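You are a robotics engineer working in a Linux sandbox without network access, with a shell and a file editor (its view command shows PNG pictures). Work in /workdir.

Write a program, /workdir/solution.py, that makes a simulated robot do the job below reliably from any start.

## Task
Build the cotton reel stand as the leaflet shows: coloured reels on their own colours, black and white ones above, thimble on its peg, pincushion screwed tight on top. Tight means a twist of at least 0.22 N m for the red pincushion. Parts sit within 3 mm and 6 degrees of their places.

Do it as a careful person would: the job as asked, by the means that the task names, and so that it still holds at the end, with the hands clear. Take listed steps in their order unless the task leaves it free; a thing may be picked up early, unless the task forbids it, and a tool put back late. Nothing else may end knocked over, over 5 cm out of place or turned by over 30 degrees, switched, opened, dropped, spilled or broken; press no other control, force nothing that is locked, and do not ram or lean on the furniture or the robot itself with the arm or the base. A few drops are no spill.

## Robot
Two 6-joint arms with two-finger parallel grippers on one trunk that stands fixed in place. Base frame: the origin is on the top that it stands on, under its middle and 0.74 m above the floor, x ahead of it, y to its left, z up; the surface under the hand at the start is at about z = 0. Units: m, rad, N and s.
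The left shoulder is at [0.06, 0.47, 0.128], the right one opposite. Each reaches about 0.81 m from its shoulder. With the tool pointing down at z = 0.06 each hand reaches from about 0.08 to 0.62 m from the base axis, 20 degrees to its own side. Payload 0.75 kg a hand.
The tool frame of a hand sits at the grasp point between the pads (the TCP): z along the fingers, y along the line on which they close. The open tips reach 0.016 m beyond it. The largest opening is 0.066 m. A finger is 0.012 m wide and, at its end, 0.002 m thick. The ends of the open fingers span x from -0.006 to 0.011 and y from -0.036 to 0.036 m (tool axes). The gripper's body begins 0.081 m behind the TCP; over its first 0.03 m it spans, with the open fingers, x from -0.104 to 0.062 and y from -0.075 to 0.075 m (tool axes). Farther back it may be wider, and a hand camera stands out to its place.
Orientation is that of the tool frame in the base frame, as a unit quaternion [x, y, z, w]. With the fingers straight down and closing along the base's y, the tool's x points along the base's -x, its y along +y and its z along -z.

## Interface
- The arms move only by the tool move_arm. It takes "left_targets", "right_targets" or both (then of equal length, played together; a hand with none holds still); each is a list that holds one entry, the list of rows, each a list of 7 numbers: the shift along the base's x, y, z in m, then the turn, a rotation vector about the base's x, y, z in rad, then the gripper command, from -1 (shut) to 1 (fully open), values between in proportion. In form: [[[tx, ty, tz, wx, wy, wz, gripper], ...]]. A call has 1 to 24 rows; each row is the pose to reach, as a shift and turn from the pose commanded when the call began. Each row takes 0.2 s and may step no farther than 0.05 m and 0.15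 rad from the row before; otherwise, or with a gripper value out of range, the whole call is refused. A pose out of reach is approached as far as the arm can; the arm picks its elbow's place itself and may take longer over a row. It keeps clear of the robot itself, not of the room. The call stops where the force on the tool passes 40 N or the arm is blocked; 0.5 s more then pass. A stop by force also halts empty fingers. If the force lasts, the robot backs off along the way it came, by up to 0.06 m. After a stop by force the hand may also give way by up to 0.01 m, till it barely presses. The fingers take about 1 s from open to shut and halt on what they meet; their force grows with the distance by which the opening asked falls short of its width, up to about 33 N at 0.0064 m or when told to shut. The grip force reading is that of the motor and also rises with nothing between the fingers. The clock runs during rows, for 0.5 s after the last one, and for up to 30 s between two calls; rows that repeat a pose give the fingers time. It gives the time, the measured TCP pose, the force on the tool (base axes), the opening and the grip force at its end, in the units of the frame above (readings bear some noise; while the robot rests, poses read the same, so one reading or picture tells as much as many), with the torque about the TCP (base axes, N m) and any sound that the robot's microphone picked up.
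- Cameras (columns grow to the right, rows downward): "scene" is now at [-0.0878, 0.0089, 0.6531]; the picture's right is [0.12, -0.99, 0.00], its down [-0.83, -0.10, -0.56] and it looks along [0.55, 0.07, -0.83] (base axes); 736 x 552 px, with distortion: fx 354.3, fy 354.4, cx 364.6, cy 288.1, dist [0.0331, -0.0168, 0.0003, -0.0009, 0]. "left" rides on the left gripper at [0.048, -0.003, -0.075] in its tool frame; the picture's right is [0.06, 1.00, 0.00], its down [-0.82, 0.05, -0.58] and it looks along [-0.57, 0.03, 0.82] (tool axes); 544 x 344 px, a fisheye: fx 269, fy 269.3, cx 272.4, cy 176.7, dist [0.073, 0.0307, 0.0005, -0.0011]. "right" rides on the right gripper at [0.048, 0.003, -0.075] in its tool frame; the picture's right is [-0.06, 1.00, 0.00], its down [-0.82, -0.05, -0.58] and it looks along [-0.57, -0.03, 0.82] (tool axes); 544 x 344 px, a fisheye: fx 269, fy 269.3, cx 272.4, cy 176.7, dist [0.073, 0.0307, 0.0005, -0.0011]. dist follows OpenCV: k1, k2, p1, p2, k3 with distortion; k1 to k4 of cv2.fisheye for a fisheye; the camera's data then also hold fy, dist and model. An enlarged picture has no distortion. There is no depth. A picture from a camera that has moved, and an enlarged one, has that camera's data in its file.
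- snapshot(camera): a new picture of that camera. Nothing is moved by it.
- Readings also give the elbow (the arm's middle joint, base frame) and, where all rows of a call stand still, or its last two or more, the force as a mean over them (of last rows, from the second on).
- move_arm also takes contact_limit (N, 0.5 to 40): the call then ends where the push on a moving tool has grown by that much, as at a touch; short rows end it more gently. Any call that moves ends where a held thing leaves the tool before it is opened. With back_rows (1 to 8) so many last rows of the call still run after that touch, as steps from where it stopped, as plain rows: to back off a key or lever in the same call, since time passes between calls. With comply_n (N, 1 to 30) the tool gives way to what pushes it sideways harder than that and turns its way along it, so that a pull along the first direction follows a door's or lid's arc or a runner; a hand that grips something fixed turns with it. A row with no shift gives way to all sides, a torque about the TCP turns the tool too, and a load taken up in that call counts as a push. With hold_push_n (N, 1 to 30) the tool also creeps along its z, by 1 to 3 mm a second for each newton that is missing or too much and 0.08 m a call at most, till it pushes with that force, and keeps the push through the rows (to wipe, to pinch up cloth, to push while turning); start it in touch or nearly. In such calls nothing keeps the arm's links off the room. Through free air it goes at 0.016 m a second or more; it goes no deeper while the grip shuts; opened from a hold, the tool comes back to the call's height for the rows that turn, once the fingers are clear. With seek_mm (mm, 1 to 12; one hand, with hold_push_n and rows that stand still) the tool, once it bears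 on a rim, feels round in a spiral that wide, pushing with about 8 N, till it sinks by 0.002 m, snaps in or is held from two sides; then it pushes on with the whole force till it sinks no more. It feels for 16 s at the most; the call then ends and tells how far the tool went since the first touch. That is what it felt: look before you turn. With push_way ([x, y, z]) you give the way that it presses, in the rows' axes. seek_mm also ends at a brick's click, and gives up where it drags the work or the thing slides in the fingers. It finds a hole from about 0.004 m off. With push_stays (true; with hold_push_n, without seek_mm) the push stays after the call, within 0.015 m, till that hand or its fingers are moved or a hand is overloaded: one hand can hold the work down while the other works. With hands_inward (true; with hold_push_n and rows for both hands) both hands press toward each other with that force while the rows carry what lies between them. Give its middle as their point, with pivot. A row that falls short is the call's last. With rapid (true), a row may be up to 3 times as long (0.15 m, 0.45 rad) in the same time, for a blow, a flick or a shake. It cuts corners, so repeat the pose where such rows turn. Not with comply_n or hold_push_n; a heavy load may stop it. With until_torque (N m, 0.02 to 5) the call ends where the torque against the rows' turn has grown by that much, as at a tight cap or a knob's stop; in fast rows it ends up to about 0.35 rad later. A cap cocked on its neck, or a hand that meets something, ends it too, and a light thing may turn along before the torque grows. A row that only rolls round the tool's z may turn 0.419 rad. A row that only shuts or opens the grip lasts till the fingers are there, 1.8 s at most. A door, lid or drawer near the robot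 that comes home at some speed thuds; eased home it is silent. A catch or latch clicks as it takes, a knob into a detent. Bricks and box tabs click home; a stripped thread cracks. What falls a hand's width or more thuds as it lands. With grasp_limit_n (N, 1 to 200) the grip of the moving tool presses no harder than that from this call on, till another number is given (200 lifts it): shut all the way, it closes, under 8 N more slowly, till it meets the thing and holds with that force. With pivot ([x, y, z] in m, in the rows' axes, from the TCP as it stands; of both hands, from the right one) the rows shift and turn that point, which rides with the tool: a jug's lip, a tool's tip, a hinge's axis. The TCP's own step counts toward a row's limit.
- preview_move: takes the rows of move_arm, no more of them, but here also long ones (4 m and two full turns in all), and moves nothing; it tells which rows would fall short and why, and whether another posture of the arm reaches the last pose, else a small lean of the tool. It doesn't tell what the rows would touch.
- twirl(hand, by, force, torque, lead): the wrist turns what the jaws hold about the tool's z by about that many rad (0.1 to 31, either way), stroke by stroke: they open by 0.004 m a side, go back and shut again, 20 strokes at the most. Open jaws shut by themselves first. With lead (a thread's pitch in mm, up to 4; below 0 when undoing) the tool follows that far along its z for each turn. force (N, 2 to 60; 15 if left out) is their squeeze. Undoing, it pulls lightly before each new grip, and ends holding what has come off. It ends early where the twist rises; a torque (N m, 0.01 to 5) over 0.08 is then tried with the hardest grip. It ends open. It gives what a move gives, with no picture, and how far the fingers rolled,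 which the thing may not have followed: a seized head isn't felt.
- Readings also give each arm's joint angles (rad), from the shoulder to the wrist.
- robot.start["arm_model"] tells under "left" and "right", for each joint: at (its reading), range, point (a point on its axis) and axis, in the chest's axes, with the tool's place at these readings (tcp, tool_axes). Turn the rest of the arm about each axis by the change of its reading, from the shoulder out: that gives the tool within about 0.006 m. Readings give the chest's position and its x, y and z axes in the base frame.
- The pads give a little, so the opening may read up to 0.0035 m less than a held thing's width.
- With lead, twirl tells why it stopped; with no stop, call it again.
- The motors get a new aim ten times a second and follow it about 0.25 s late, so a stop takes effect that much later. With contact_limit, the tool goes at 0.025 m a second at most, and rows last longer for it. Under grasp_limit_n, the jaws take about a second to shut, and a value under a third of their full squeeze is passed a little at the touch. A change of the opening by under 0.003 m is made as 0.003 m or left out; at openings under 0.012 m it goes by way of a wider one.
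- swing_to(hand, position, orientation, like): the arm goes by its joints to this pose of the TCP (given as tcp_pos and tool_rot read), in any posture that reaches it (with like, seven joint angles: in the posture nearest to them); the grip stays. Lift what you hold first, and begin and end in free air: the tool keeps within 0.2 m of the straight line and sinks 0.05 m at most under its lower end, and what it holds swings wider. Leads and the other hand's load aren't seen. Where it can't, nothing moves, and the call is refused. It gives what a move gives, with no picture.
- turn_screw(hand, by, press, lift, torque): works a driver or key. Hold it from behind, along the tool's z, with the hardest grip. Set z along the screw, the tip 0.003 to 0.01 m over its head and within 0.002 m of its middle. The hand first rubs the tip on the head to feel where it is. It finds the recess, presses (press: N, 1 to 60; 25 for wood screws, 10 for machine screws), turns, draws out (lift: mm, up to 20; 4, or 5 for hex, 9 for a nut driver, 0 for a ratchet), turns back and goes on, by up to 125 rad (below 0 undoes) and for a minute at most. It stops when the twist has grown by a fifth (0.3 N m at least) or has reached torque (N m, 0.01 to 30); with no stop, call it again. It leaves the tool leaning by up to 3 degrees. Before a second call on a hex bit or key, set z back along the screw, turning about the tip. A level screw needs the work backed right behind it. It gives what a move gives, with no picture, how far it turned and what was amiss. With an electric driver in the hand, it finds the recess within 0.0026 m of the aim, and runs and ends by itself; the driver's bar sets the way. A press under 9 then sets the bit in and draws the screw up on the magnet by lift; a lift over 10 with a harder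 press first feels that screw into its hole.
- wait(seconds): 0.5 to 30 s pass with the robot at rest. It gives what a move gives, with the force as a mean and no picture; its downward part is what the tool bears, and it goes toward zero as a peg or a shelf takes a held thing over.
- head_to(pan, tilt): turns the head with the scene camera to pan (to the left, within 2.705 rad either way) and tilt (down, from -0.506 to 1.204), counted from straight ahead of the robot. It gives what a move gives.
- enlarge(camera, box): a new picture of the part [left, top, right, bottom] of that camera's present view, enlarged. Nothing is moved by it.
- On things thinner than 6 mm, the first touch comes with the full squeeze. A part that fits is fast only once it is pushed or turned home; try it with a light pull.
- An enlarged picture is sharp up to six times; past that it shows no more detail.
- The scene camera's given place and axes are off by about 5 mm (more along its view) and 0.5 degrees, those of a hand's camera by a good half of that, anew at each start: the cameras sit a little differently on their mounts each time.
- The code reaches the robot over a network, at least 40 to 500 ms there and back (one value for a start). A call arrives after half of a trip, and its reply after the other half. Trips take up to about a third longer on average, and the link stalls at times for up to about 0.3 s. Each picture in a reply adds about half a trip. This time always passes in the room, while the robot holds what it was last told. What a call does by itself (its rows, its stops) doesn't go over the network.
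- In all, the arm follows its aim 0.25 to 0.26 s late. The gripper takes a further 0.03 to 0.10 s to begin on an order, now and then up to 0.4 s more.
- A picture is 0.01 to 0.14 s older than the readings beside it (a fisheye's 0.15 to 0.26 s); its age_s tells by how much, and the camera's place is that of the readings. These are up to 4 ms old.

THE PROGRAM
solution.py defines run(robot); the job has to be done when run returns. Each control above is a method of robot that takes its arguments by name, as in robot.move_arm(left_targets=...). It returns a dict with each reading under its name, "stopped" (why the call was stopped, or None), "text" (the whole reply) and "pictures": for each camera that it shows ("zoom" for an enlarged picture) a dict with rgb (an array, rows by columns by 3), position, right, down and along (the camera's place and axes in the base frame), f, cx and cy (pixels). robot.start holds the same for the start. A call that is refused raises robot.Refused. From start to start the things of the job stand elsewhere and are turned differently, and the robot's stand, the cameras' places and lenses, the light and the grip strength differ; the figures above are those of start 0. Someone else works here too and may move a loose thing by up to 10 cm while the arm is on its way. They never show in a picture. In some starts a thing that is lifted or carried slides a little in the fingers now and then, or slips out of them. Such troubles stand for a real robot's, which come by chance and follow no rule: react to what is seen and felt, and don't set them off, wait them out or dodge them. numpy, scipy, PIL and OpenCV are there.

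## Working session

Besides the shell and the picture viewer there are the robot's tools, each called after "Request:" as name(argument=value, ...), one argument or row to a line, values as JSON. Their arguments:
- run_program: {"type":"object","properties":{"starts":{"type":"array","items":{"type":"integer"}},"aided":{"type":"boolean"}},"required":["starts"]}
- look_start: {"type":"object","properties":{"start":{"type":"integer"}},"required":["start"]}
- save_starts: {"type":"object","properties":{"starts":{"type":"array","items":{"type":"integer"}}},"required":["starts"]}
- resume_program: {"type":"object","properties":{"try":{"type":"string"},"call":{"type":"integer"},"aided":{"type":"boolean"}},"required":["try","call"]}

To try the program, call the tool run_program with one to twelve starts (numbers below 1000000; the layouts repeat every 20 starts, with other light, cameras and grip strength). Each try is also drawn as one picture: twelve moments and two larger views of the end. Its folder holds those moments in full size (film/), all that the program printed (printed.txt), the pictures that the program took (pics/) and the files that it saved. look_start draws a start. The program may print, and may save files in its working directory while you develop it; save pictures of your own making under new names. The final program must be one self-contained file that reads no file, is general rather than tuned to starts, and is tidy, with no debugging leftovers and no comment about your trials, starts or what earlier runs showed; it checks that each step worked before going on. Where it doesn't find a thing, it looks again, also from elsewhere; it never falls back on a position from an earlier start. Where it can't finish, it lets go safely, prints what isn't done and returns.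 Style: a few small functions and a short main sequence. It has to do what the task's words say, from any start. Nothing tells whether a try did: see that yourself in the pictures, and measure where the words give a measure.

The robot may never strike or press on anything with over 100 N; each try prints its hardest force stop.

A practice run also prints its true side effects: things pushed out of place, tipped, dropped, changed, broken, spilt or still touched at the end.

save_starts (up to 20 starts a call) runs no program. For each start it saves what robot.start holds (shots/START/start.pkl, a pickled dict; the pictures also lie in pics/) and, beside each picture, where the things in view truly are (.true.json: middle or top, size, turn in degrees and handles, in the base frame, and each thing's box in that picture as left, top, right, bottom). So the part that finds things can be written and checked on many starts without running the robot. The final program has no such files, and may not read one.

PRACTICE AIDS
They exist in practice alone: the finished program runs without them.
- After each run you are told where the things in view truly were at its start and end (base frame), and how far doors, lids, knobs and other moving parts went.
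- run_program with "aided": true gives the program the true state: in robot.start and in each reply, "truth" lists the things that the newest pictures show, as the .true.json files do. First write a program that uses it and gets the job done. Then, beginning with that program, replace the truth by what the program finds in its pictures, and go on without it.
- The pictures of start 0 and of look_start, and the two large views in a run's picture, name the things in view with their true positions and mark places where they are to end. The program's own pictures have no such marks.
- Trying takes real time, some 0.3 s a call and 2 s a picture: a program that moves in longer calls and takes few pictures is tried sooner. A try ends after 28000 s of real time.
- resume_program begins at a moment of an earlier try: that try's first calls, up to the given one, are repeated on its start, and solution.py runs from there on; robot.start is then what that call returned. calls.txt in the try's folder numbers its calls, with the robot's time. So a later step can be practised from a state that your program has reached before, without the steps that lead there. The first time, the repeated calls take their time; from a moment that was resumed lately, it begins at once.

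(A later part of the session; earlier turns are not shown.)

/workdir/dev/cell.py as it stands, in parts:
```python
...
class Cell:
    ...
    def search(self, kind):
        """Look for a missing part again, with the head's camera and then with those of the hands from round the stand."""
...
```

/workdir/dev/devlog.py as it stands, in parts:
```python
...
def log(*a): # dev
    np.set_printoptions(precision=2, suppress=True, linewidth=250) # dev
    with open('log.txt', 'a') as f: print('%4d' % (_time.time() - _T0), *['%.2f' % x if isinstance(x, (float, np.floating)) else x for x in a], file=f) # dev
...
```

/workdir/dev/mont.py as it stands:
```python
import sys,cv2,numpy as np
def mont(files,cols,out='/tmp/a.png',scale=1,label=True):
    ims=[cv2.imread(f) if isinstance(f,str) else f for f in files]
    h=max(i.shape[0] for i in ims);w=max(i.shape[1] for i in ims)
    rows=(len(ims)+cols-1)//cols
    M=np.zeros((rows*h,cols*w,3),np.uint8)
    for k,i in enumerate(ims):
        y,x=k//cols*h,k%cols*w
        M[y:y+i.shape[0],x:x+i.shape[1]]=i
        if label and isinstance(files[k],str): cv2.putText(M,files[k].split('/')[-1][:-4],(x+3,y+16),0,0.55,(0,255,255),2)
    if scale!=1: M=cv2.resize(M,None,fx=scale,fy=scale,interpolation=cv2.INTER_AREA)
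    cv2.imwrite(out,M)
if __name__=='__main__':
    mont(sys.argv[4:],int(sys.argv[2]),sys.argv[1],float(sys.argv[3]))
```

```bash
cd /workdir && for s in 59 40 45 46 51 53 54 55 58 47; do echo "-- $s"; grep -E 'screw |height' runs/030_start$s/log.txt | awk '{printf "%s ", $NF}' | cut -c1-250; echo; grep creep runs/030_start$s/log.txt | tail -2 | cut -c1-130; done
```

```text
-- 59
2.53 166.59 165.93 165.22 164.64 163.69 162.67 

1714   creep 0.15 0.36 [ 0.1 -0.1 -0.  -0.   0.  -6.4] w 45.60
1724   creep 0.18 0.43 [ 0.2 -0.  -0.1 -0.1  0.1 -7.1] w 45.60
-- 40
0.99 166.38 165.61 165.63 165.75 165.44 165.08 164.47 163.89 163.38 163.44 163.34 162.83 162.99 

1737   creep 0.22 0.32 [ -0.5   0.8  -0.3  -0.6  -0.2 -10.5] w 45.30
1744   creep 0.25 0.39 [ -0.4   0.9  -0.2  -0.7   0.2 -11.9] w 45.30
-- 45
1.54 167.05 166.48 165.52 165.25 164.61 163.61 163.55 163.36 163.00 

1653   creep 0.25 0.30 [ -0.3   0.4  -0.2   0.    0.  -11.9] w 46.80
1659   creep 0.29 0.41 [ -0.3   0.3  -0.1   0.1   0.1 -13.8] w 46.80
-- 46
1.32 166.42 166.22 165.71 165.00 164.77 164.16 163.84 163.48 163.10 162.86 

1636   creep 0.22 0.39 [ -0.9   0.5  -0.1  -0.1  -0.1 -10. ] w 45.50
1648   creep 0.25 0.39 [ -0.9   0.6  -0.2  -0.   -0.2 -11.8] w 45.50
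-- 51
2.53 166.62 165.80 164.89 164.34 163.40 163.10 

1858   creep 0.22 0.38 [ -0.1   0.4   0.1  -0.1  -0.  -10.4] w 45.50
1873   creep 0.25 0.39 [ -0.1   0.4  -0.   -0.   -0.  -12. ] w 45.50
-- 53
2.53 166.46 165.78 165.55 164.30 163.39 162.64 

2249   creep 0.25 0.37 [ -0.3   0.1   0.    0.    0.  -11.6] w 45.50
2256   creep 0.29 0.46 [ -0.3   0.2   0.    0.    0.  -13.4] w 45.50
-- 54
2.53 166.60 166.26 165.16 164.21 163.65 163.00 

1484   creep 0.08 0.35 [ 0.   0.  -0.1 -0.   0.  -1.8] w 45.50
1491   creep 0.11 0.43 [ 0.  -0.1 -0.1 -0.   0.  -3.6] w 45.50
-- 55
2.53 167.04 166.04 165.11 164.52 163.56 163.22 

1531   creep 0.04 0.35 [-0.  -0.  -0.  -0.   0.  -0.2] w 46.20
1537   creep 0.08 0.40 [ 0.   0.   0.  -0.1  0.  -1.7] w 46.20
-- 58
2.53 166.53 165.57 164.68 164.28 163.25 162.42 

1893   creep 0.18 0.36 [-0.4  0.  -0.1 -0.1  0.1 -7.9] w 45.50
1901   creep 0.22 0.43 [-0.4  0.1 -0.1 -0.1  0.1 -9.5] w 45.50
-- 47
2.53 166.57 166.05 165.14 164.42 163.82 162.79 

1850   creep 0.11 0.36 [ 0.   0.1  0.  -0.2  0.  -4. ] w 46.30
1858   creep 0.15 0.44 [-0.   0.1 -0.  -0.1 -0.  -6. ] w 46.30
```

View /workdir/runs/030_start58/film.png

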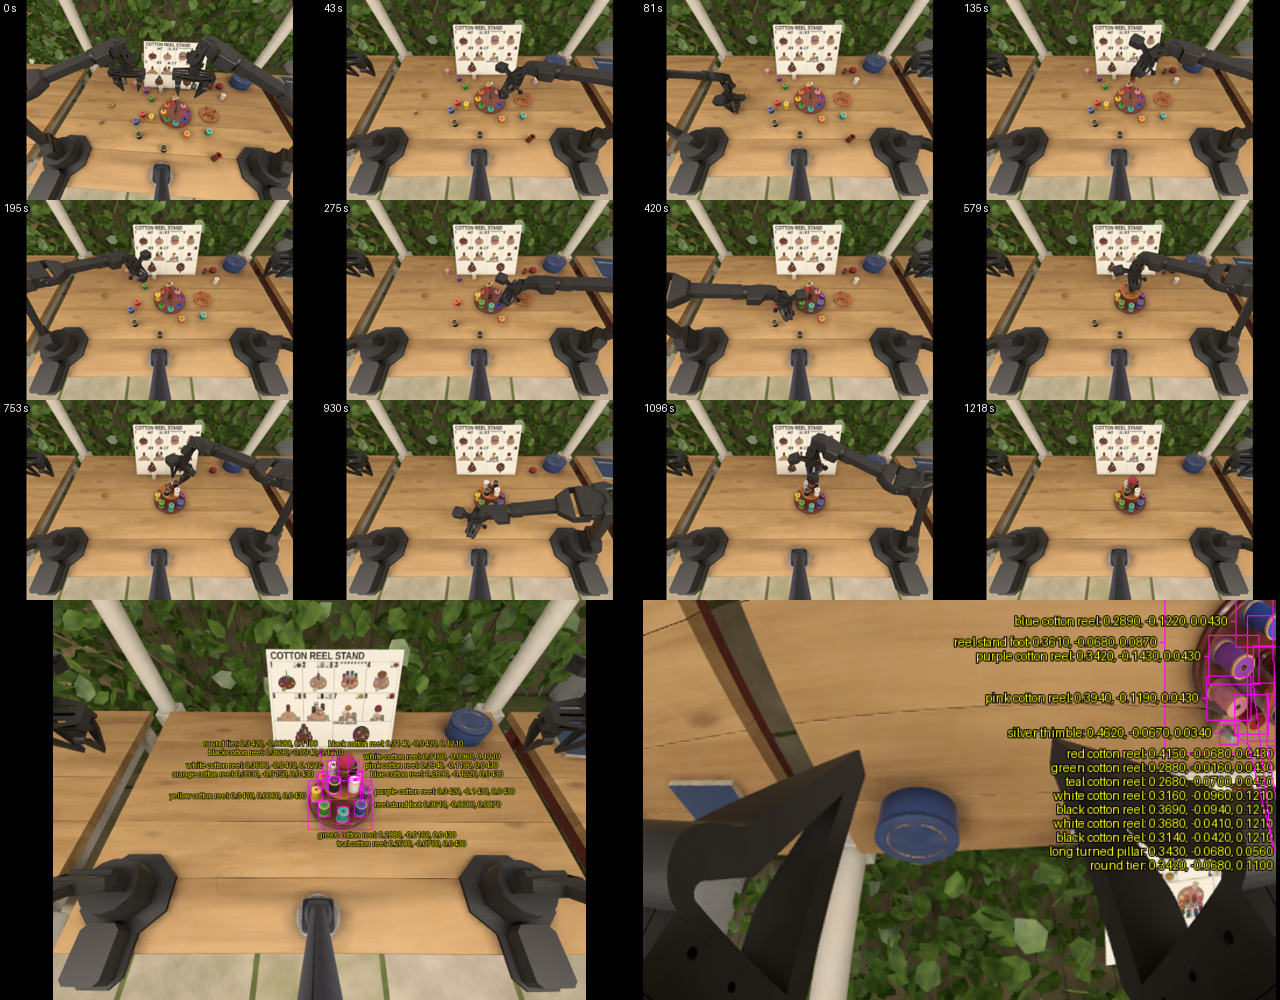

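```bash
cd /workdir && sed -n 255,345p runs/030_start58/log.txt | cut -c1-150
```

```text
 943   check 0.72 [-0.3  1.7  0.2  0.2 -0.2  0. ] open 56.00 k082
 943 == step 15 call 454
 943 pick white reel left 28
 949    miss [ -5.1  -2.2 -10.9   0.8   0.7  -0.5]
 950 sight white reel left 0.58 [ 0.9  0.4 -0.4  0.1  0.   0. ] k083
 954   at [-0.8  1.  -0.5  0.   0.1  0.1] width 30.10 20.90
 962  watch 0.55 [ 0. -0.  0.  0.  0.  0.] k084
 964   load 0.65 0.65 [-1.1  0.1  0.  -0.1 -0.4  0. ] w 30.10 
 964   stand 0.48 [-1.4  0.6  0.1 -0.  -0.   1.8] k085
 967   over [-0.2 -0.3  0.7  0.3 -0.1 -0.3]
 969   down [ 0.5 -0.5  1.3  0.3 -0.1 -0.4] [  8.  -10.7   1.6]
 971   down [ 0.9 -1.3  3.  -0.2 -0.3 -0.3] [ 7.  -8.2  0.5]
 977   load 0.67 0.67 [-0.   0.  -0.1 -0.1  0.1  0. ] w 30.10 
 977   seat [ 1.5 -1.4  1.1 -0.3 -0.4 -0.1]
 997   check 0.65 [ 1.2 -0.5  1.   0.2 -0.1 -0. ] open 56.00 k086
 998 == step 16 call 478
 998 pick washer left 28
1002 sight washer left 0.60 [-0.3  1.1 -0.4  0.  -0.  -0. ] k087
1006   at [-0.1  1.4  0.2 -0.  -0.2  0.5] width 32.20 21.40
1012    miss [-0.5 -0.7 -9.   0.9  0.5 -0.2]
1016  watch 0.55 [ 0. -0.  0.  0.  0. -0.] k088
1021   load 0.53 0.62 [-3.4 -0.2  4.1  0.  -1.9 -0. ] w 32.20 
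1026  watch 0.55 [-0. -0.  0.  0.  0.  0.] k089
1028   load 0.58 0.58 [ 0.2 -0.  -0.2  0.   0.1 -0. ] w 32.20 
1028   stand 0.55 [-0.   0.4 -0.3 -0.   0.1  0.1] k090
1031   over [ 0.4  0.2  5.6  0.1 -0.1  0.2]
1040   down [ 0.8 -0.5 18.2 -1.7 -0.9  0.2] [ 2.9 -6.3  9.7]
1048  watch 0.55 [ 0. -0.  0.  0.  0.  0.] k091
1052   load 0.58 0.66 [ 0.4 -0.  -0.1  0.1 -0.  -0. ] w 32.20 
1053   stand 0.54 [ 0.1  0.5 -0.3 -0.   0.1  0.1] k092
1057   over [-0.3  0.2  6.7 -0.   0.  -0.2]
1067   down [ 0.4 -0.6 18.  -1.6 -0.7 -0.2] [ 3.9 -6.8  9.4]
1075  watch 0.55 [-0. -0.  0.  0.  0.  0.] k093
1076   load 0.61 0.61 [-0.1 -0.3 -0.2  0.  -0.3 -0. ] w 32.00 
1077   stand 0.54 [ 0.1  0.2 -0.2 -0.   0.1  0. ] k094
1081   over [ 0.3  0.2  3.2 -0.2 -0.   0.1]
1089   down [ 0.7  0.2 18.2 -1.3 -0.6  0.1] [ 2.5 -7.   7.9]
1097  watch 0.55 [ 0. -0.  0.  0.  0.  0.] k095
1098   load 0.59 0.59 [ 0.2  0.1 -0.4  0.1 -0.4 -0. ] w 31.70 
1099   stand 0.56 [ 0.   0.5 -0.3 -0.   0.1  0. ] k096
1102   over [ 0.7 -0.   3.3 -0.  -0.  -0.2]
1111   down [ 1.4 -0.6 18.5 -1.7 -0.9 -0.1] [ 2.5 -5.8  9.1]
1119  watch 0.55 [ 0. -0.  0.  0.  0.  0.] k097
1120   load 0.58 0.58 [-0.1  0.2 -0.   0.2  0.1 -0.1] w 31.70 
1121   stand 0.56 [ 0.3  0.4 -0.2 -0.   0.1  0. ] k098
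1126   over [ 0.2  0.2  5.  -0.  -0.2 -0. ]
1134   down [ 0.8 -0.2 18.4 -1.6 -1.   0.1] [ 3.  -6.   9.5]
1143  watch 0.55 [ 0. -0.  0.  0.  0. -0.] k099
1144   load 0.59 0.59 [-0.2 -0.4 -0.1  0.  -0.  -0. ] w 31.70 
1145   stand 0.55 [ 0.   0.2 -0.2 -0.   0.1  0. ] k100
1148   over [ 0.1  0.5  4.2  0.2 -0.  -0.1]
1158   down [ 1.   0.1 18.7 -1.7 -1.   0.1] [ 3.4 -6.4  9.8]
1167  watch 0.55 [-0. -0.  0.  0.  0. -0.] k101
1170   load 0.59 0.59 [ 0.3  0.3  0.2  0.2  0.1 -0.1] w 31.70 
1170   stand 0.54 [ 0.3  0.5 -0.3 -0.1  0.1  0. ] k102
1173   over [ 0.1 -0.5  3.7  0.1  0.1  0. ]
1181   down [ 0.3 -0.9 18.2 -1.6 -0.8  0.1] [ 2.3 -5.7  9.1]
1186 TROUBLE Trouble('the washer does not go on') call 542
1186 == step 116 call 542
1207 survey foot [0.58, 0.58] [-0.1 -0.   0.   0.   0.  -0. ]
1208 found pin 0.49
1208 survey 1 missing [] k103
1218   load 0.58 0.58 [ 0.  -0.2 -0.  -0.   0.3  0. ] w 31.70 
1221   over [ 0.   0.4  4.7 -0.   0.1  0.2]
1223   put down [-0.5 -0.5 -2.3  0.   0.1  0.1]
1226   check 0.62 [-1.   1.4 -2.1  0.   0.  -0. ] open 42.00 k104
1226 == step 16 call 566
1226 pick washer right 20
1232    miss [-3.7 -4.2 -8.4 -1.3  0.3  0.3]
1234 sight washer right 0.57 [-1.5  1.5 -0.5 -0.  -0.   0. ] k105
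1238   at [-6.4  2.3  1.2  0.4  0.2  0.3] width 31.70 21.00
1240 STOP 575 move_arm stopped in row 6 (right hand): the held thing left the tool; the commanded pose is now the measured one
1240 TROUBLE Trouble('the right arm was stopped: stopped in row 6 (right hand): the held thing left the tool; the commanded pose is now the measured o
1240 == step 216 call 575
1242   pin False [ -1.5  -2.7 -11.4  -1.5   0.1   0. ]
1257 survey foot [0.58, 0.58] [ 0. -0.  0.  0.  0. -0.]
1258   on seat? 0.17 0.68
1258 found was 0.49 pin 0.49
1258 survey 2 missing [] k106
1258 == step 16 call 591
1259 pick washer right 20
1264 sight washer right 0.56 [-1.7 -0.3 -0.5 -0.  -0.  -0. ] k107
1268   at [-2.5  0.7  0.9  0.2  0.2  0. ] width 33.10 21.30
1279  watch 0.56 [0.1 0.  0.  0.  0.  0. ] k108
1283   load 0.54 0.62 [ 0.1  0.1  1.4  0.1 -0.3 -0. ] w 32.90 
1284   stand 0.56 [-0.1  0.7 -0.  -0.1 -0.  -0.3] k109
1288   over [-0.5 -0.2  1.8 -0.3  0.1  0.2]
1292   down [ 0.3  0.7  0.7 -0.1 -0.1  0. ] [0.8 1.5 1.3]
1298   load 0.45 0.53 [ 0.1  0.6  0.4  0.1 -0.  -0. ] w 32.90 k110
1298   seat [-0.1  1.  -0.7 -0.1 -0.2  0. ]
1310   check 0.35 [-0.3  0.3 -0.3 -0.   0.   0. ] open 58.00 k111
```

```bash
cd /workdir && ls runs/030_start58/ | grep -E 'k0(87|9)|k10' | head -30; python3 dev/mont.py /tmp/m.png 2 1.3 runs/030_start58/k090*.jpg runs/030_start58/k096*.jpg runs/030_start58/k109*.jpg runs/030_start58/k110*.jpg; grep -n -A32 '== step 16' runs/030_start51/log.txt | head -75 | cut -c1-130
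```

```text
k087.pkl
k087_sight_washer.jpg
k090.pkl
k090_put_washer.jpg
k091.pkl
k091_watch.jpg
k092.pkl
k092_put_washer.jpg
k093.pkl
k093_watch.jpg
k094.pkl
k094_put_washer.jpg
k095.pkl
k095_watch.jpg
k096.pkl
k096_put_washer.jpg
k097.pkl
k097_watch.jpg
k098.pkl
k098_put_washer.jpg
k099.pkl
k099_watch.jpg
k100.pkl
k100_put_washer.jpg
k101.pkl
k101_watch.jpg
k102.pkl
k102_put_washer.jpg
k103.pkl
k103_map.jpg
249:1011 == step 16 call 433
250-1012 pick washer left 28
251-1017 sight washer left 0.40 [-1.3  2.3 -0.3  0.  -0.  -0. ] k081
252-1023   at [-0.3 -2.6 -0.2  0.3 -0.1 -0.7] width 32.80 22.50
253-1032  watch 0.43 [0.  0.1 0.  0.  0.  0. ] k082
254-1037   load 0.42 0.50 [-0.9  0.7  4.5 -0.1 -1.7  0.1] w 32.80 k083
255-1037   stand 0.49 [ 0.4  1.  -0.5 -0.1 -0.   0.3] k084
256-1042   over [-0.1  0.4  7.4  0.1 -0.   0. ]
257-1050   down [-1.  -2.1 18.4 -1.9 -0.9 -0.3] [ 2.5 -5.2  9.9]
258-1059  watch 0.43 [ 0. -0.  0.  0.  0. -0.] k085
259-1063   load 0.50 0.58 [-0.4 -0.  -0.1  0.  -0.3 -0. ] w 32.80 
260-1064   stand 0.48 [ 0.2  0.8 -0.4 -0.1 -0.   0.3] k086
261-1071   over [-0.4  0.2  5.5  0.1  0.3 -0.1]
262-1079   down [ 0.7  0.2 18.8 -1.6 -0.7 -0. ] [ 4.2 -6.3  7.7]
263-1088  watch 0.43 [-0. -0.  0.  0. -0.  0.] k087
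264-1092   load 0.50 0.58 [ 0.1  0.2 -0.2 -0.  -0.3  0. ] w 32.80 
265-1093   stand 0.45 [ 0.5  0.9 -0.4 -0.1  0.   0.3] k088
266-1099   over [-0.3  0.6  7.7 -0.4  0.   0.1]
267-1106   down [ 0.4 -1.6 16.1 -1.7 -0.6  0.1] [ 3.4 -6.4  2.9]
268-1115  watch 0.43 [ 0. -0.  0.  0.  0. -0.] k089
269-1120   load 0.37 0.49 [ 0.   0.1 -0.4  0.1 -5.4 -0. ] w 32.80 k090
270-1120 TROUBLE Trouble('the washer is held askew') call 470
271-1120 == step 116 call 470
272-1147 survey foot [0.5, 0.5] [-0.  0.  0. -0. -0. -0.]
273-1156 found pin 0.38
274-1156 survey 1 missing [] k091
275-1167 STOP 485 move_arm stopped in row 6 (left hand): the held thing left the tool; the commanded pose is now the measured one
276-1167 TEXT 485 ['heard: thud']
277-1167 TROUBLE Trouble('the left arm was stopped: stopped in row 6 (left hand): the held thing left the tool; the commanded pose
278-1167 == step 216 call 485
279-1170   pin False [ 0.9  1.4 -5.8  0.2  1.3  0. ]
280-1188 survey foot [0.5, 0.5] [-0. -0.  0. -0. -0. -0.]
281-1188   on seat? 0.14 0.65
--
284:1189 == step 16 call 501
285-1189 pick washer left 28
286-1194 sight washer left 0.50 [-3.   1.5 -0.2 -0.  -0.   0. ] k093
287-1198   at [ 0.7 -0.3  0.8  0.3 -0.4 -0.5] width 33.10 23.00
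288-1207    miss [  0.7  -0.9 -16.3   0.9   0.7  -0.3]
289-1211  watch 0.43 [ 0. -0.  0.  0. -0.  0.] k094
290-1217   load 0.42 0.50 [ 0.3  0.9  0.8  0.2 -0.  -0.1] w 33.10 k095
291-1218   stand 0.48 [ 0.5  0.7 -0.2 -0.1  0.   0.2] k096
292-1228   over [ 0.1 -0.7  5.4 -0.5 -0.4 -0.1]
293-1235   down [-0.5 -0.8  0.7 -0.3  0.  -0.3] [  5.7 -10.8   0.9]
294-1240   load 0.42 0.50 [-0.   0.   0.5 -0.   0.2  0. ] w 33.10 k097
295-1240   seat [-0.4 -1.  -0.7 -0.1  0.1 -0.3]
296-1247   check 0.42 [-0.1  0.1 -0.9 -0.   0.   0. ] open 58.00 k098
297-1247 == step 17 call 523
298-1247 pick pincushion right 20
299-1255 sight pincushion right 0.48 [ 1.1  0.5 -0.5 -0.   0.   0. ] k099
300-1259   at [ 0.3  0.5 -0.3  0.3 -0.2  0.3] width 47.00 22.70
301-1267  watch 0.43 [-0. -0.  0.  0. -0.  0.] k100
302-1274   load 0.42 0.52 [ 0.5  0.3  0.3  0.1 -1.5 -0. ] w 46.40 k101
303-1274   stand 0.41 [-0.4  0.5 -0.2 -0.  -0.  -0.5] k102
304-1281   over [-0.1  0.2  4.8  0.2 -0.2  0.1]
305-1286   down [ 1.3  0.6  2.9  0.4  0.1 -0. ] [1.2 1.6 3.4]
306-1301   load 0.41 0.49 [ 0.2 -0.   0.1 -0.1  0.5  0. ] w 46.10 k103
307-1301   seat [ 0.5  0.3 -2.1 -0.1  0.6 -0.1]
308-1301 == step 18 call 542
309-1367   stroke 2.53 True [   0.2   -1.3   -0.5   -0.8    0.3 -144.8] twist 0.07 F [-4.3 -9.4 -1.2] w 45.80
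310-1378   check 0.45 [ 0.9 -0.1 -0.9  0.   0.   0. ] open 66.00 k104
311-1378 == step 19 call 550
312-1379 screw right 0.00 2.53 2.53
313-1381 sight pincushion right 0.28 [ 0.4  0.7 -0.3  0.   0.  -0. ] k105
314-1387 sight pincushion right 0.39 [-0.5 -1.  -1.1  0.  -0.  -0. ] k106
315-1387   height 166.62
316-1391   at [ 0.1  0.3 -0.6  0.3 -0.   0.1] width 46.70 22.20
```

View /tmp/m.png

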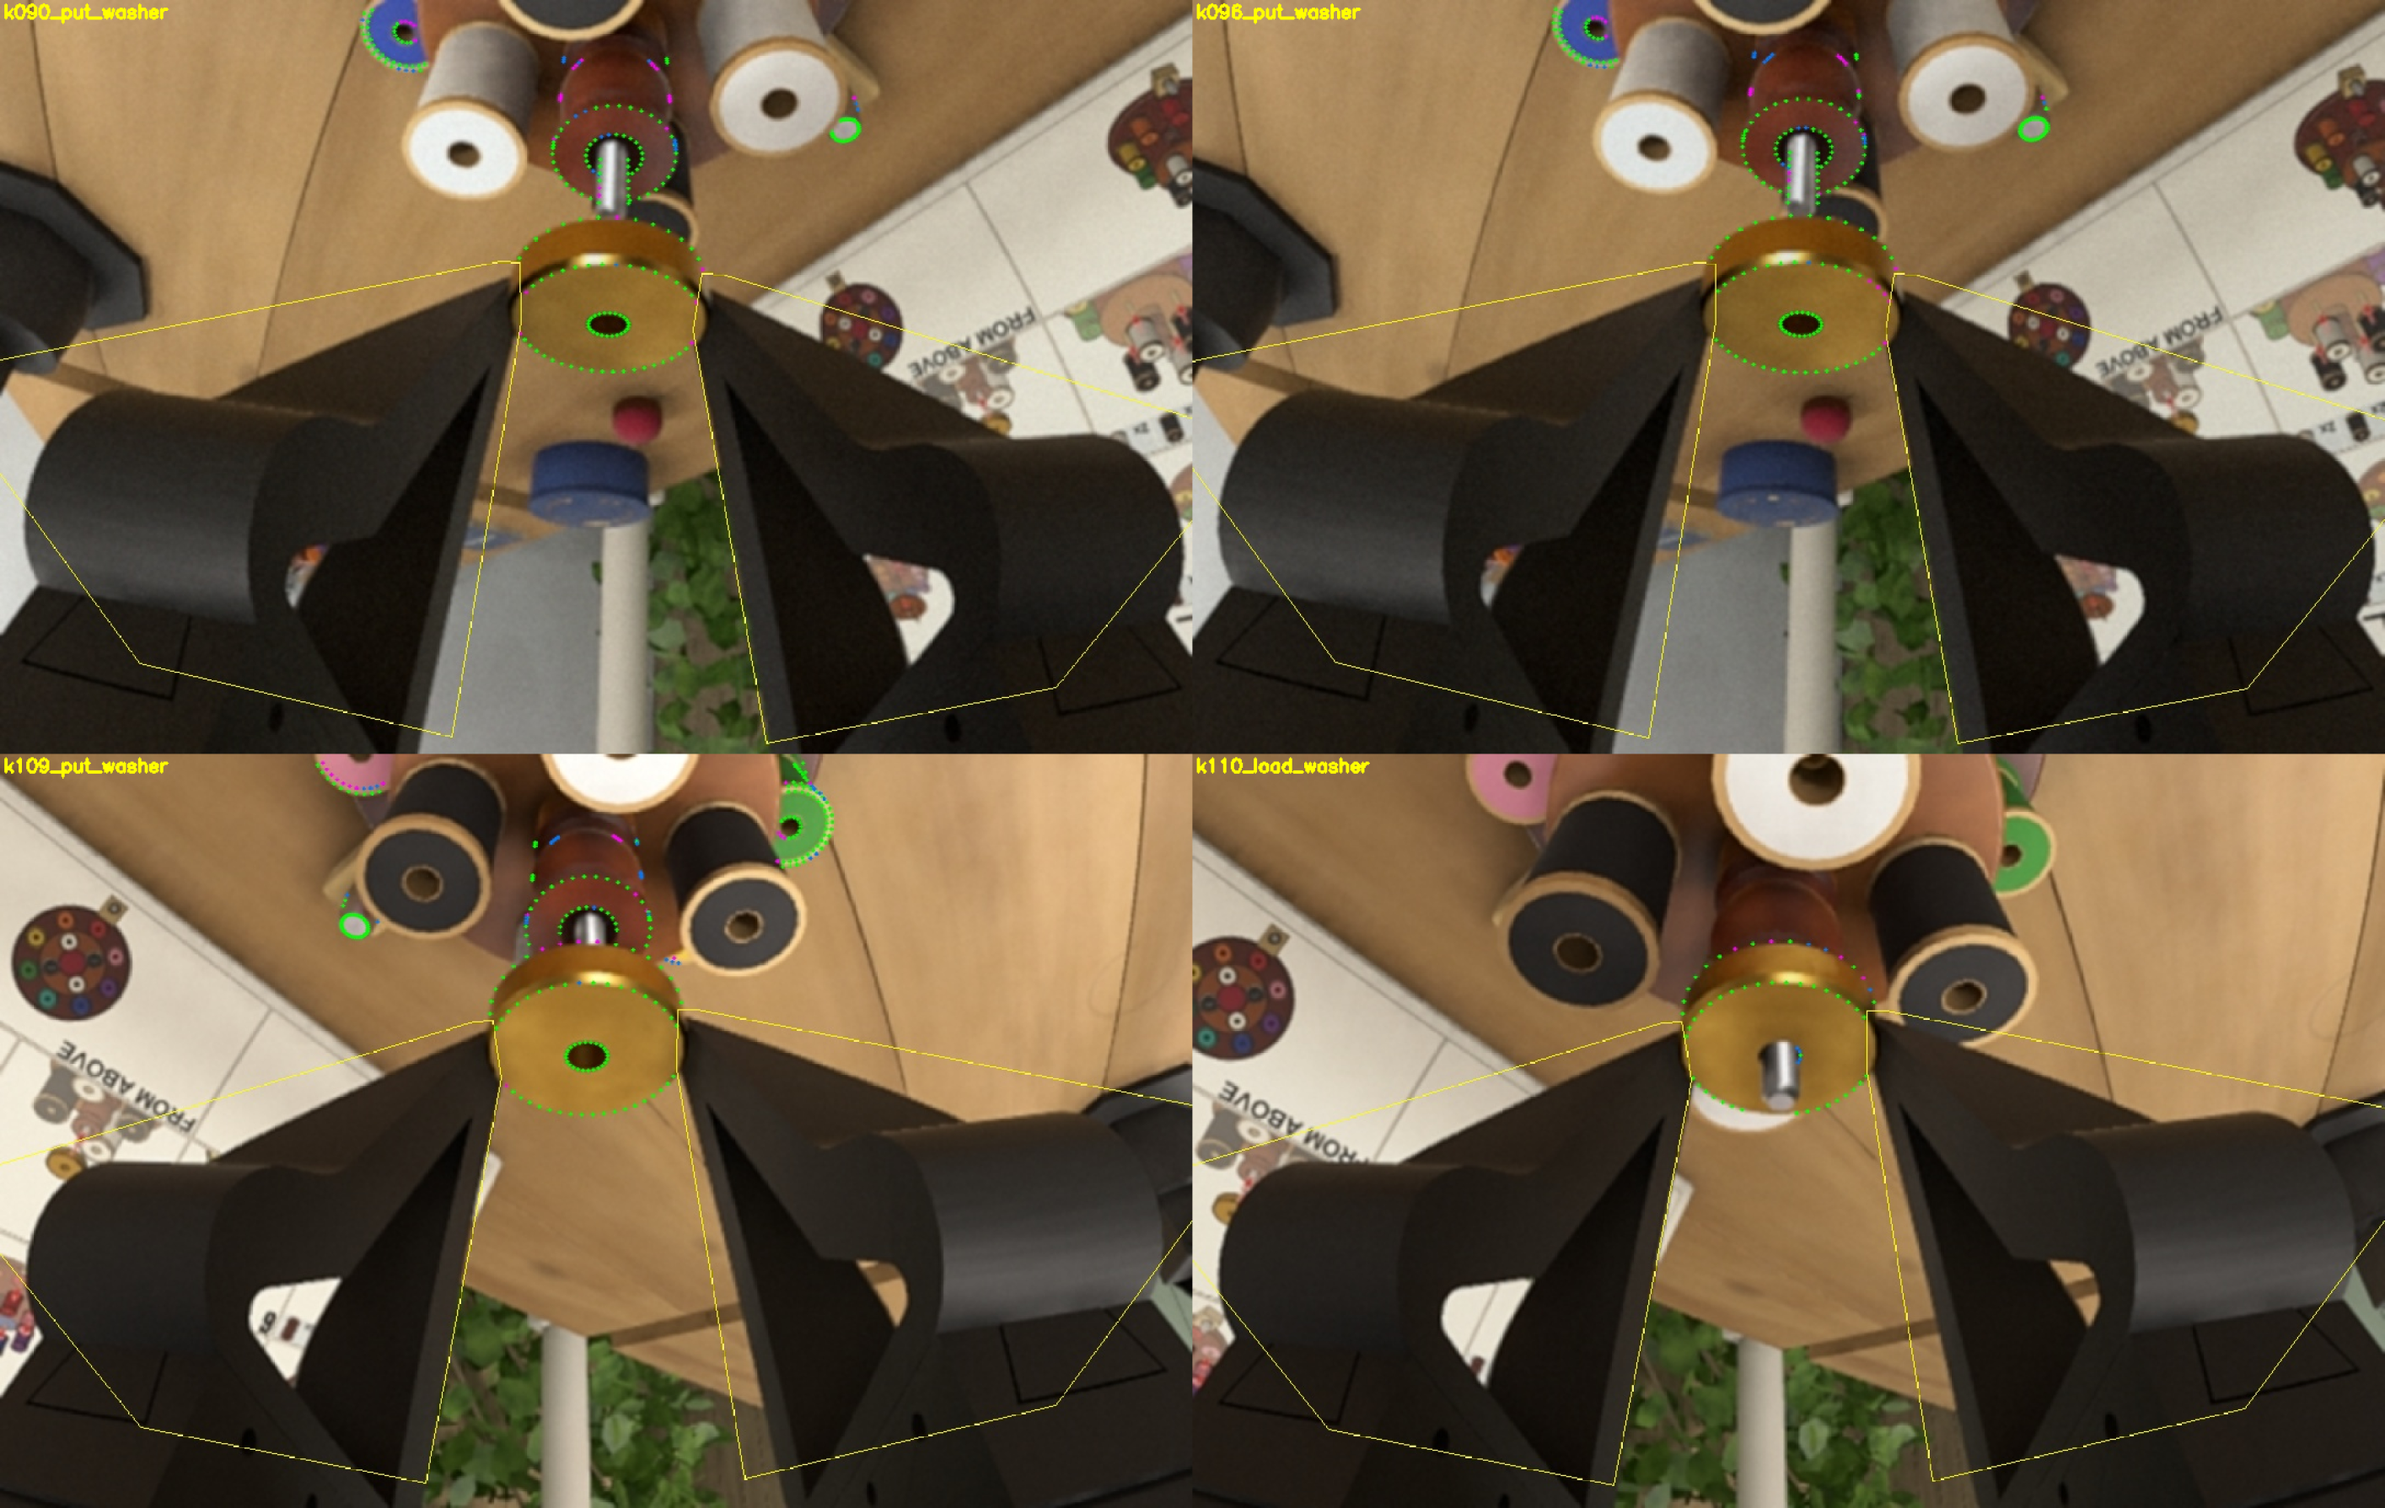

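```bash
cd /workdir && cat dev/st.py && sed -n 1,200p dev/parts.py | grep -n -i -B1 -A6 'washer' | head -70; python3 - <<'E'
import glob,re
for f in sorted(glob.glob('runs/0[23][02]_start*/log.txt')):
    L=open(f).read().split('\n');on=False;out=[]
    for l in L:
        if '== step' in l: on=' 16 call' in l
        if on and re.search(r'pick|  load|  down|  seat| stand',l):
            s=re.sub(r'\s+',' ',l[5:])
            if 'pick' in s: out.append('\n   '+s.split('washer')[1])
            elif 'load' in s: out.append('L'+' '.join(s.split()[1:3])+' '+' '.join(re.findall(r'-?\d+\.\d*',s.split('[')[1])[:3]))
            elif 'down' in s: out.append('D'+re.findall(r'-?\d+\.\d*',s)[2])
    print(f[5:17],' | '.join(out)[:260].lstrip('\n'))
E
```

```text
"""helpers to load a saved dev state offline with the built solution"""
import sys,os,pickle,glob,importlib.util,numpy as np,cv2
np.set_printoptions(precision=3,suppress=True,linewidth=200)
def load(path='/workdir/solution.py'):
    spec=importlib.util.spec_from_file_location('S',path);S=importlib.util.module_from_spec(spec);sys.modules['S']=S;spec.loader.exec_module(S);S.log=lambda *a:print(*a);return S
def view(S,run,k):
    d,eye,covers,items=pickle.load(open(f'/workdir/runs/{run}/k{k:03d}.pkl','rb'));d=dict(d,rgb=cv2.imdecode(d['rgb'],1));v=S.View(d);v.eye=eye;v.covers=covers;return v,items
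15-THIMBLE_PEG = (0, -0.12)
16:FOOT_TOP, PEG_TOP, WASHER_TOP, ROD_TOP, THREAD = 0.022, 0.054, 0.164, 0.174, 0.004
17-
18-
19-class Kind(Shape):
20-    """A sort of thing. face: radius and height of its clearest circle; grip: the height at which it is held;
21-    pad: where that point then lies in the tool frame; floor: the height of its top, if things can lie on it."""
22-
--
117-
118:def make_washer():
119:    washer = Kind('washer', GOLD, 0.017, 0.01, (0.016, 0.01), 0.0105)
120:    washer.coloured(0.01, 0.01, 0.5)
121:    washer.ring(0.0035, 0.01, HOLE, GOLD, count=24)
122:    washer.ring(0.016, 0.01, count=48)
123:    washer.ring(0.017, 0.001, BRASS, WOOD)
124:    washer.solid(0.017, 0.001, 0.009)
125:    washer.topples(flips=True)
126:    return washer
127-
128-
129-def make_thimble():
130-    thimble = Kind('thimble', SILVER, 0.0095, 0.024, (0.006, 0.024), 0.0115)
131-    thimble.width, thimble.pad[2] = 0.018, 0.0115
132-    thimble.coloured(0.003, 0.024, 0.35)
--
169-
170:FOOT, LEAFLET, TIER, WASHER = make_foot(), make_leaflet(), make_tier(), make_washer()
171-THIMBLE, CUSHION = make_thimble(), make_cushion()
172-LONG_PILLAR, SHORT_PILLAR = make_pillar('long pillar', 0.068), make_pillar('short pillar', 0.04)
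173-REELS = {colour: make_reel(colour) for colour in THREADS}
174-
175-
176-class Step:
--
187-         *[Step(REELS[colour], at, 0.008, 0.04, TIER) for colour, at in zip(['black', 'white'] * 2, TIER_PEGS)],
188:         Step(WASHER, (0, 0), 0.154, ROD_TOP), Step(CUSHION, (0, 0), WASHER_TOP + THREAD, ROD_TOP)]
020_start0/l     left 20 | L0.37 0.45 -0.6 -0.7 0.2 | D1.6 | L0.46 0.54 0.1 -0.1 0.5
020_start1/l 
020_start12/ 
020_start14/     right 20 | L0.51 0.59 -1. 0. 0.4 | D3.4 | L0.43 0.51 -0.5 0.1 0.1
020_start15/     right 20 | L0.50 0.58 -0.7 -0.2 0.6 | D0.3 | L0.51 0.59 -0.2 -0.2 -0.2
020_start18/     left 28 | L0.61 0.61 0.2 0.9 0.1 | D4.8 | L0.43 0.51 -0.3 0.1 0.
020_start19/ 
020_start2/l     left 20 | L0.49 0.57 -0.4 1.2 1. | D2.4 | L0.45 0.53 -0.4 -0.3 0.6
020_start3/l     left 20 | L0.46 0.54 -0.5 -0.5 1. | D0.2 | L0.41 0.49 -0.4 0.1 0.2
020_start4/l     left 28 | L0.52 0.60 -0.2 0.8 0.4 | D0.8 | L0.41 0.49 0.6 -0.1 0.6
020_start5/l     left 20 | L0.49 0.57 -0.3 0.4 0.3 | D3. | L0.47 0.55 0.3 0.1 0.5
020_start6/l     left 20 | L0.38 0.46 -1. 0.5 0.2 | D2.4 | L0.43 0.51 0.2 0.5 0.2
022_start21/     left 20 | L0.43 0.51 -0.5 0.4 0.7 | D0.6 | L0.41 0.49 0.1 0. 0.3
022_start22/     left 20 | L0.49 0.57 -0.2 1. 1.3 | D0.4 | L0.46 0.54 0.5 -0.1 0.5
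022_start23/     left 20 | L0.46 0.54 0.1 -0.2 1.1 | D-0.3 | L0.43 0.51 -0.5 0.1 0.3
022_start24/     left 28 | L0.53 0.61 -0.4 1.1 0.7 | D2.5 | L0.41 0.49 0.2 0.2 0.4
022_start27/     left 20 | L0.42 0.50 -0.8 0.1 0.5 | D0.1 | L0.39 0.47 -0.1 0.2 0.2
022_start28/     left 28 | L0.55 0.63 -0.4 0.7 0.5 | D4.3 | L0.45 0.53 -0.3 -0. 0.6
022_start29/     right 20 | L0.43 0.51 -0.7 -0. 0.5 | D1.6 | L0.45 0.53 0.5 0.7 0.8
022_start30/     right 20 | L0.47 0.55 -0. 0.3 0.9 | D-0.4 | L0.46 0.54 -0.3 -0. 0.7
022_start32/     left 28 | L0.49 0.57 0.1 -0.3 0.8 | D2.3 | L0.42 0.50 0.1 0.1 0.1
022_start36/     right 20 | L0.49 0.57 -0.4 0.2 0.6 | D2.3 | L0.53 0.61 -0. -0.1 0.4
022_start37/     left 20 | L0.54 0.62 -0.9 -0.7 -0.1 | D-0.5 | L0.44 0.52 0.2 0.1 0.5
022_start39/ 
030_start40/     left 20 | L0.45 0.53 -0.1 -0.7 0.6 | D2.9 | L0.50 0.58 0.1 -0. 0.7
030_start45/     left 20 | 
    left 20 | L0.48 0.56 -0.5 -0.3 1. | D-0.3 | L0.40 0.48 -0.4 0.4 0.4
030_start46/     left 20 | L0.40 0.48 0.2 0.6 0.5 | D0.3 | L0.46 0.54 0.1 -0.2 0.1
030_start47/     left 20 | L0.48 0.56 -0.3 0.4 1.2 | D10. | L0.09 0.37 -2.2 0.2 -4.7 | 
    right 44 | L0.55 0.64 -1.1 0.2 4.9 | L0.61 0.61 -1.3 -0.4 -0.8 | D5.8 | L0.44 0.52 0.8 0. 0.2
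030_start51/     left 28 | L0.42 0.50 -0.9 0.7 4.5 | D18.4 | L0.50 0.58 -0.4 -0. -0.1 | D18.8 | L0.50 0.58 0.1 0.2 -0.2 | D16.1 | L0.37 0.49 0. 0.1 -0.4 | 
    left 28 | L0.42 0.50 0.3 0.9 0.8 | D0.7 | L0.42 0.50 -0. 0. 0.5
030_start53/     left 28 | L0.41 0.50 -1.5 1.3 4.2 | D-0.6 | L0.44 0.52 0.1 -0.3 -0.4
030_start54/     right 20 | L0.48 0.56 -1.1 0.3 0.5 | D1. | L0.50 0.58 -0.2 0. 0.8
030_start55/     right 20 | L0.49 0.57 -1. -0.1 -0. | D0.4 | L0.49 0.57 0.5 -0.2 0.2
030_start58/     left 28 | L0.53 0.62 -3.4 -0.2 4.1 | L0.58 0.58 0.2 -0. -0.2 | D18.2 | L0.58 0.66 0.4 -0. -0.1 | D18. | L0.61 0.61 -0.1 -0.3 -0.2 | D18.2 | L0.59 0.59 0.2 0.1 -0.4 | D18.5 | L0.58 0.58 -0.1 0.2 -0. | D18.4 | L0.59 0.59 -0.2 -0.4 -0.1 | D18.7 | L0.59 0.59 
030_start59/     left 20 | L0.48 0.56 -0.5 -0.4 0.7 | D0.1 | L0.46 0.54 -0.3 -0. 0.1
```

```bash
cd /workdir && cat dev/vis.py | sed -n 60,281p
```

```text
# ---------------------------------------------------------------- pictures

class View:
    """A picture and its camera; eye is the camera's pose, which may be corrected later."""

    def __init__(self, picture):
        self.data = picture
        axes = np.array([picture['right'], picture['down'], picture['along']], float).T
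        self.read = pose(picture['position'], Rotation.from_matrix(axes).as_matrix())
        self.eye = self.read.copy()
        self.size = np.array(picture['rgb'].shape[1::-1])
        self.covers = []

    @cached_property
    def rgb(self):
        return cv2.GaussianBlur(self.data['rgb'].astype(np.float32), (0, 0), 0.8)

    def pixels(self, points):
        d, local = self.data, apply(inverse(self.eye), points)
        xy = local[..., :2] / np.maximum(local[..., 2:], 1e-3)
        r = np.linalg.norm(xy, axis=-1, keepdims=True) + 1e-9
        if d.get('model') == 'fisheye':
            a = np.arctan(r)
            xy = xy / r * a * np.polyval([*d['dist'][::-1], 1], a * a)
        elif d.get('model') == 'radial':
            xy = xy * np.polyval([*d['dist'][1::-1], 1], np.minimum(r * r, 2))
        return xy * [d['f'], d.get('fy', d['f'])] + [d['cx'] - 0.5, d['cy'] - 0.5]

    def colours(self, pixels):
        flat = pixels.reshape(len(pixels), -1, 2).astype(np.float32)
        found = cv2.remap(self.rgb, flat, None, cv2.INTER_LINEAR, borderMode=cv2.BORDER_REPLICATE)
        return found.reshape(pixels.shape[:-1] + (3,))

    def shows(self, pixels):
        inside = ((pixels > 3) & (pixels < self.size - 4)).all(axis=-1)
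        for hull in self.covers:
            edge = np.roll(hull, -1, axis=0) - hull
            offset = pixels[..., None, :] - hull
            inside &= (edge[:, 0] * offset[..., 1] < edge[:, 1] * offset[..., 0]).any(axis=-1)
        return inside


def tone(rgb):
    """Log colour with the brightness played down, so that steps hardly depend on the light."""
    level = np.log(np.asarray(rgb, np.float32) + 12)
    level -= 0.73 * level.mean(axis=-1, keepdims=True)
    return 1.5 * level


# ---------------------------------------------------------------- shapes

class Shape:
    """Edges to look for (with the colours inside and outside of each) and cylinders that hide things."""

    def __init__(self):
        self.edges, self.sides, self.solids, self.square = [], [], [], False

    def add(self, points, inward, inside, outside):
        step = np.zeros(3) if outside is None else unit(tone(inside) - tone(outside))
        along = unit(np.gradient(points, axis=0))
        self.edges.append(np.hstack(np.broadcast_arrays(points, along, inward, step)))

    def ring(self, r, z, inside=None, outside=None, at=(0, 0), count=36):
        angle = np.arange(-1, count + 1) * 2 * np.pi / count
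        out = np.c_[np.cos(angle), np.sin(angle), 0 * angle]
        self.add(r * out + [*at, z], -out, inside, outside)
        self.edges[-1] = self.edges[-1][1:-1]

    def line(self, start, end, inward, inside=None, outside=None, count=8):
        self.add(np.linspace(start, end, count), np.array(inward, float), inside, outside)

    def side(self, low, high, inside=None, outside=None, at=(0, 0), count=8):
        """The outline of a cone between (radius, height) low and high."""
        step = np.zeros(3) if outside is None else unit(tone(inside) - tone(outside))
        slope = (high[0] - low[0]) / (high[1] - low[1])
        self.sides += [[*at, r, z, slope, sign, *step] for r, z in np.linspace(low, high, count) for sign in (-1, 1)]

    def solid(self, r, low, high, at=(0, 0)):
        self.solids.append([*at, r, low, high])

    def include(self, other, T, with_edges):
        """Add the cylinders of another shape that stands upright at pose T, and maybe its edges."""
        R, lift = T[:3, :3], T[2, 3]
        self.solids += [[*apply(T, [x, y, 0])[:2], r, low + lift, high + lift] for x, y, r, low, high in other.solids]
        if with_edges:
            self.edges += [np.c_[apply(T, e[:, :3]), e[:, 3:6] @ R.T, e[:, 6:9] @ R.T, e[:, 9:]] for e in other.edges]
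            self.sides += [[*apply(T, [x, y, 0])[:2], r, z + lift, *rest] for x, y, r, z, *rest in other.sides]

    def outline(self, eye):
        """Rows of point, tangent, inward direction and colour step, as seen from eye."""
        rows = list(self.edges)
        if self.sides:
            table = np.array(self.sides)
            x, y, r, z, slope, sign = table[:, :6].T
            touch = (r - slope * (z - eye[2])) / np.hypot(eye[0] - x, eye[1] - y)
            angle = np.arctan2(eye[1] - y, eye[0] - x) + sign * np.arccos(np.clip(touch, -1, 1))
            out = np.c_[np.cos(angle), np.sin(angle), 0 * angle]
            rows.append(np.c_[np.c_[x, y, z] + r[:, None] * out, unit(UP + slope[:, None] * out), -out, table[:, 6:]])
        return np.vstack(rows)

    def hides(self, points, eye, swell=0.0):
        if not self.solids:
            return np.zeros(len(points), bool)
        x, y, r, low, high = np.array(self.solids).T[..., None]
        way = eye - points + 1e-9
        dx, dy = points[:, 0] - x, points[:, 1] - y
        ends = np.sort([(low - swell - points[:, 2]) / way[:, 2], (high + swell - points[:, 2]) / way[:, 2]], axis=0)
        t = np.clip(-(dx * way[:, 0] + dy * way[:, 1]) / (way[:, 0] ** 2 + way[:, 1] ** 2 + 1e-12),
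                    np.maximum(ends[0], 0), ends[1])
        crossed = np.hypot(dx + t * way[:, 0], dy + t * way[:, 1]) < r + swell
        return (crossed & (ends[1] > 0) & (ends[0] < 1)).any(axis=0)


class Thing:
    """A shape at a pose."""

    def __init__(self, kind, T):
        self.kind, self.pose = kind, T

    def middle(self):
        return apply(self.pose, UP * self.kind.height / 2)

    def hides(self, points, view):
        back = inverse(self.pose)
        return self.kind.hides(apply(back, points), apply(back, view.eye[:3, 3]), 0.001)

    def posts(self):
        """Upright cylinders that contain it, as rows of x, y, radius and top."""
        x, y, r, low, high = np.array(self.kind.solids).T
        lean = np.linalg.norm(self.pose[:2, 2])
        levels = np.linspace(high, low, 1 if lean < 0.1 else 4)
        return np.vstack([np.insert(apply(self.pose, np.c_[x, y, z]) + np.outer(lean * r, UP), 2, r, axis=1) for z in levels])


# ---------------------------------------------------------------- fitting shapes to pictures

def visible_edges(view, shape, T, blockers=()):
    """Points, pixels, outward normals and colour steps of the edges that the view can show."""
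    eye = apply(inverse(T), view.eye[:3, 3])
    rows = shape.outline(eye)
    points = apply(T, rows[:, :3])
    pixels = view.pixels(points)
    keep = view.shows(pixels) & ~shape.hides(rows[:, :3], eye, -0.0002)
    for other in blockers:
        keep &= ~other.hides(points, view)
    along = unit(view.pixels(apply(T, rows[:, :3] + 1e-4 * rows[:, 3:6])) - pixels)
    normals = along[:, ::-1] * [1, -1]
    inward = view.pixels(apply(T, rows[:, :3] + 1e-4 * rows[:, 6:9])) - pixels
    normals *= np.where((normals * inward).sum(axis=1) > 0, -1, 1)[:, None]
    return points[keep], pixels[keep], normals[keep], rows[keep, 9:], keep


def edge_match(inner, outer, steps):
    """0 to 1: how much a pair of tones looks like the edge that is looked for."""
    change = inner - outer
    size = np.linalg.norm(change, axis=-1) + 1e-6
    agree = np.where(steps.any(axis=-1), (change * steps).sum(axis=-1) / size, 0.6)
    return size ** 2 / (size ** 2 + 0.12 ** 2) * np.clip(0.25 + 0.9 * agree, 0, 1) ** 1.5


def edge_offsets(view, pixels, normals, steps, spread):
    """For each edge point, how far along its normal the likeliest edge lies, and how good that is."""
    reach = int(2.5 * spread) + 3
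    s = np.arange(-reach, reach + 1)
    strip = view.colours(pixels[:, None] + s[:, None] * normals[:, None])
    tones = tone(strip)
    slope = np.linalg.norm(strip[:, 2:] - strip[:, :-2], axis=-1)
    before, here, after = slope[:, :-2], slope[:, 1:-1], slope[:, 2:]
    good = edge_match(tones[:, :-4], tones[:, 4:], steps[:, None]) * ((here >= before) & (here > after))
    good *= 0.6 + 0.4 * here / (here.max(axis=1, keepdims=True) + 1e-6)
    place = s[2:-2] + 0.5 * (before - after) / np.minimum(before - 2 * here + after, -1e-6)
    best = np.arange(len(good)), np.argmax(good * np.exp(-0.5 * (s[2:-2] / spread) ** 2), axis=1)
    return np.where(good[best] > 0, place[best], 0), good[best]


def refine(view, shape, T, prior, weight, blockers=(), spreads=(5, 4, 3, 2.5, 2, 1.5, 1.5, 1.5)):
    """Pull pose T onto the picture's edges. Gives the pose, its score and the edges' information matrix."""
    score, information = 0.0, np.zeros((6, 6))
    for spread in spreads:
        points, pixels, normals, steps, _ = visible_edges(view, shape, T, blockers)
        if len(points) < 12:
            return T, 0.0, np.zeros((6, 6))
        offsets, good = edge_offsets(view, pixels, normals, steps, spread)
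        moved = view.pixels(points[:, None] + 1e-5 * np.eye(3)) - pixels[:, None]
        pull = (moved * normals[:, None]).sum(axis=-1) / 1e-5
        J = np.c_[pull, np.cross(points - T[:3, 3], pull)]
        twist = np.zeros(6)
        for _ in range(3):
            w = good / (1 + ((offsets - J @ twist) / (0.6 * spread)) ** 2) ** 2 / spread ** 2
            information = J.T @ (J * w[:, None])
            twist = np.linalg.solve(information + weight, J.T @ (w * offsets) + weight @ gap(prior, T))
        T = nudged(T, twist)
        score = np.sum(good * np.exp(-0.5 * ((offsets - J @ twist) / 1.2) ** 2)) / (len(good) + 10)
    return T, score, information


def coarse_shifts(view, shape, T, reach, blockers=(), count=3):
    """The few shifts of the whole outline, within reach pixels, that match the picture best."""
    _, pixels, normals, steps, _ = visible_edges(view, shape, T, blockers)
    if len(pixels) < 12:
        return []
    some = slice(None, None, len(pixels) // 130 + 1)
    pixels, normals, steps = pixels[some, None], normals[some, None], steps[some, None]
    stride = max(1.5, reach / 20)
    line = np.arange(-reach, reach + stride, stride)
    shifts = np.stack(np.meshgrid(line, line), axis=-1).reshape(-1, 2)
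    inner, outer = (tone(view.colours(pixels + shifts + k * (1 + stride) * normals)) for k in (-1, 1))
    scores = edge_match(inner, outer, steps).mean(axis=0).reshape(len(line), -1).astype(np.float32)
    peaks = np.flatnonzero(scores == cv2.dilate(scores, np.ones((5, 5))))
    return shifts[peaks[np.argsort(-scores.ravel()[peaks])[:count]]]


def locate(view, shape, prior, spread, reach, blockers=()):
    """Find a shape near its expected pose. spread: the prior's deviations; reach: search radius in metres."""
    weight = np.diag(1 / np.square(spread))
    middle = apply(prior, shape.outline(np.ones(3))[:, :3].mean(axis=0))
    scale = apply(inverse(view.eye), middle)[2] / view.data['f']
    shifts = [np.zeros(2), *coarse_shifts(view, shape, prior, reach / scale, blockers)]
    yaws = [0, -spread[5], spread[5]] if shape.square else [0]
    starts = [nudged(prior, np.r_[view.eye[:3, :2] @ shift * scale, 0, 0, yaw]) for shift in shifts for yaw in yaws]
    return max((refine(view, shape, T, prior, weight, blockers) for T in starts), key=lambda fit: fit[1])
```

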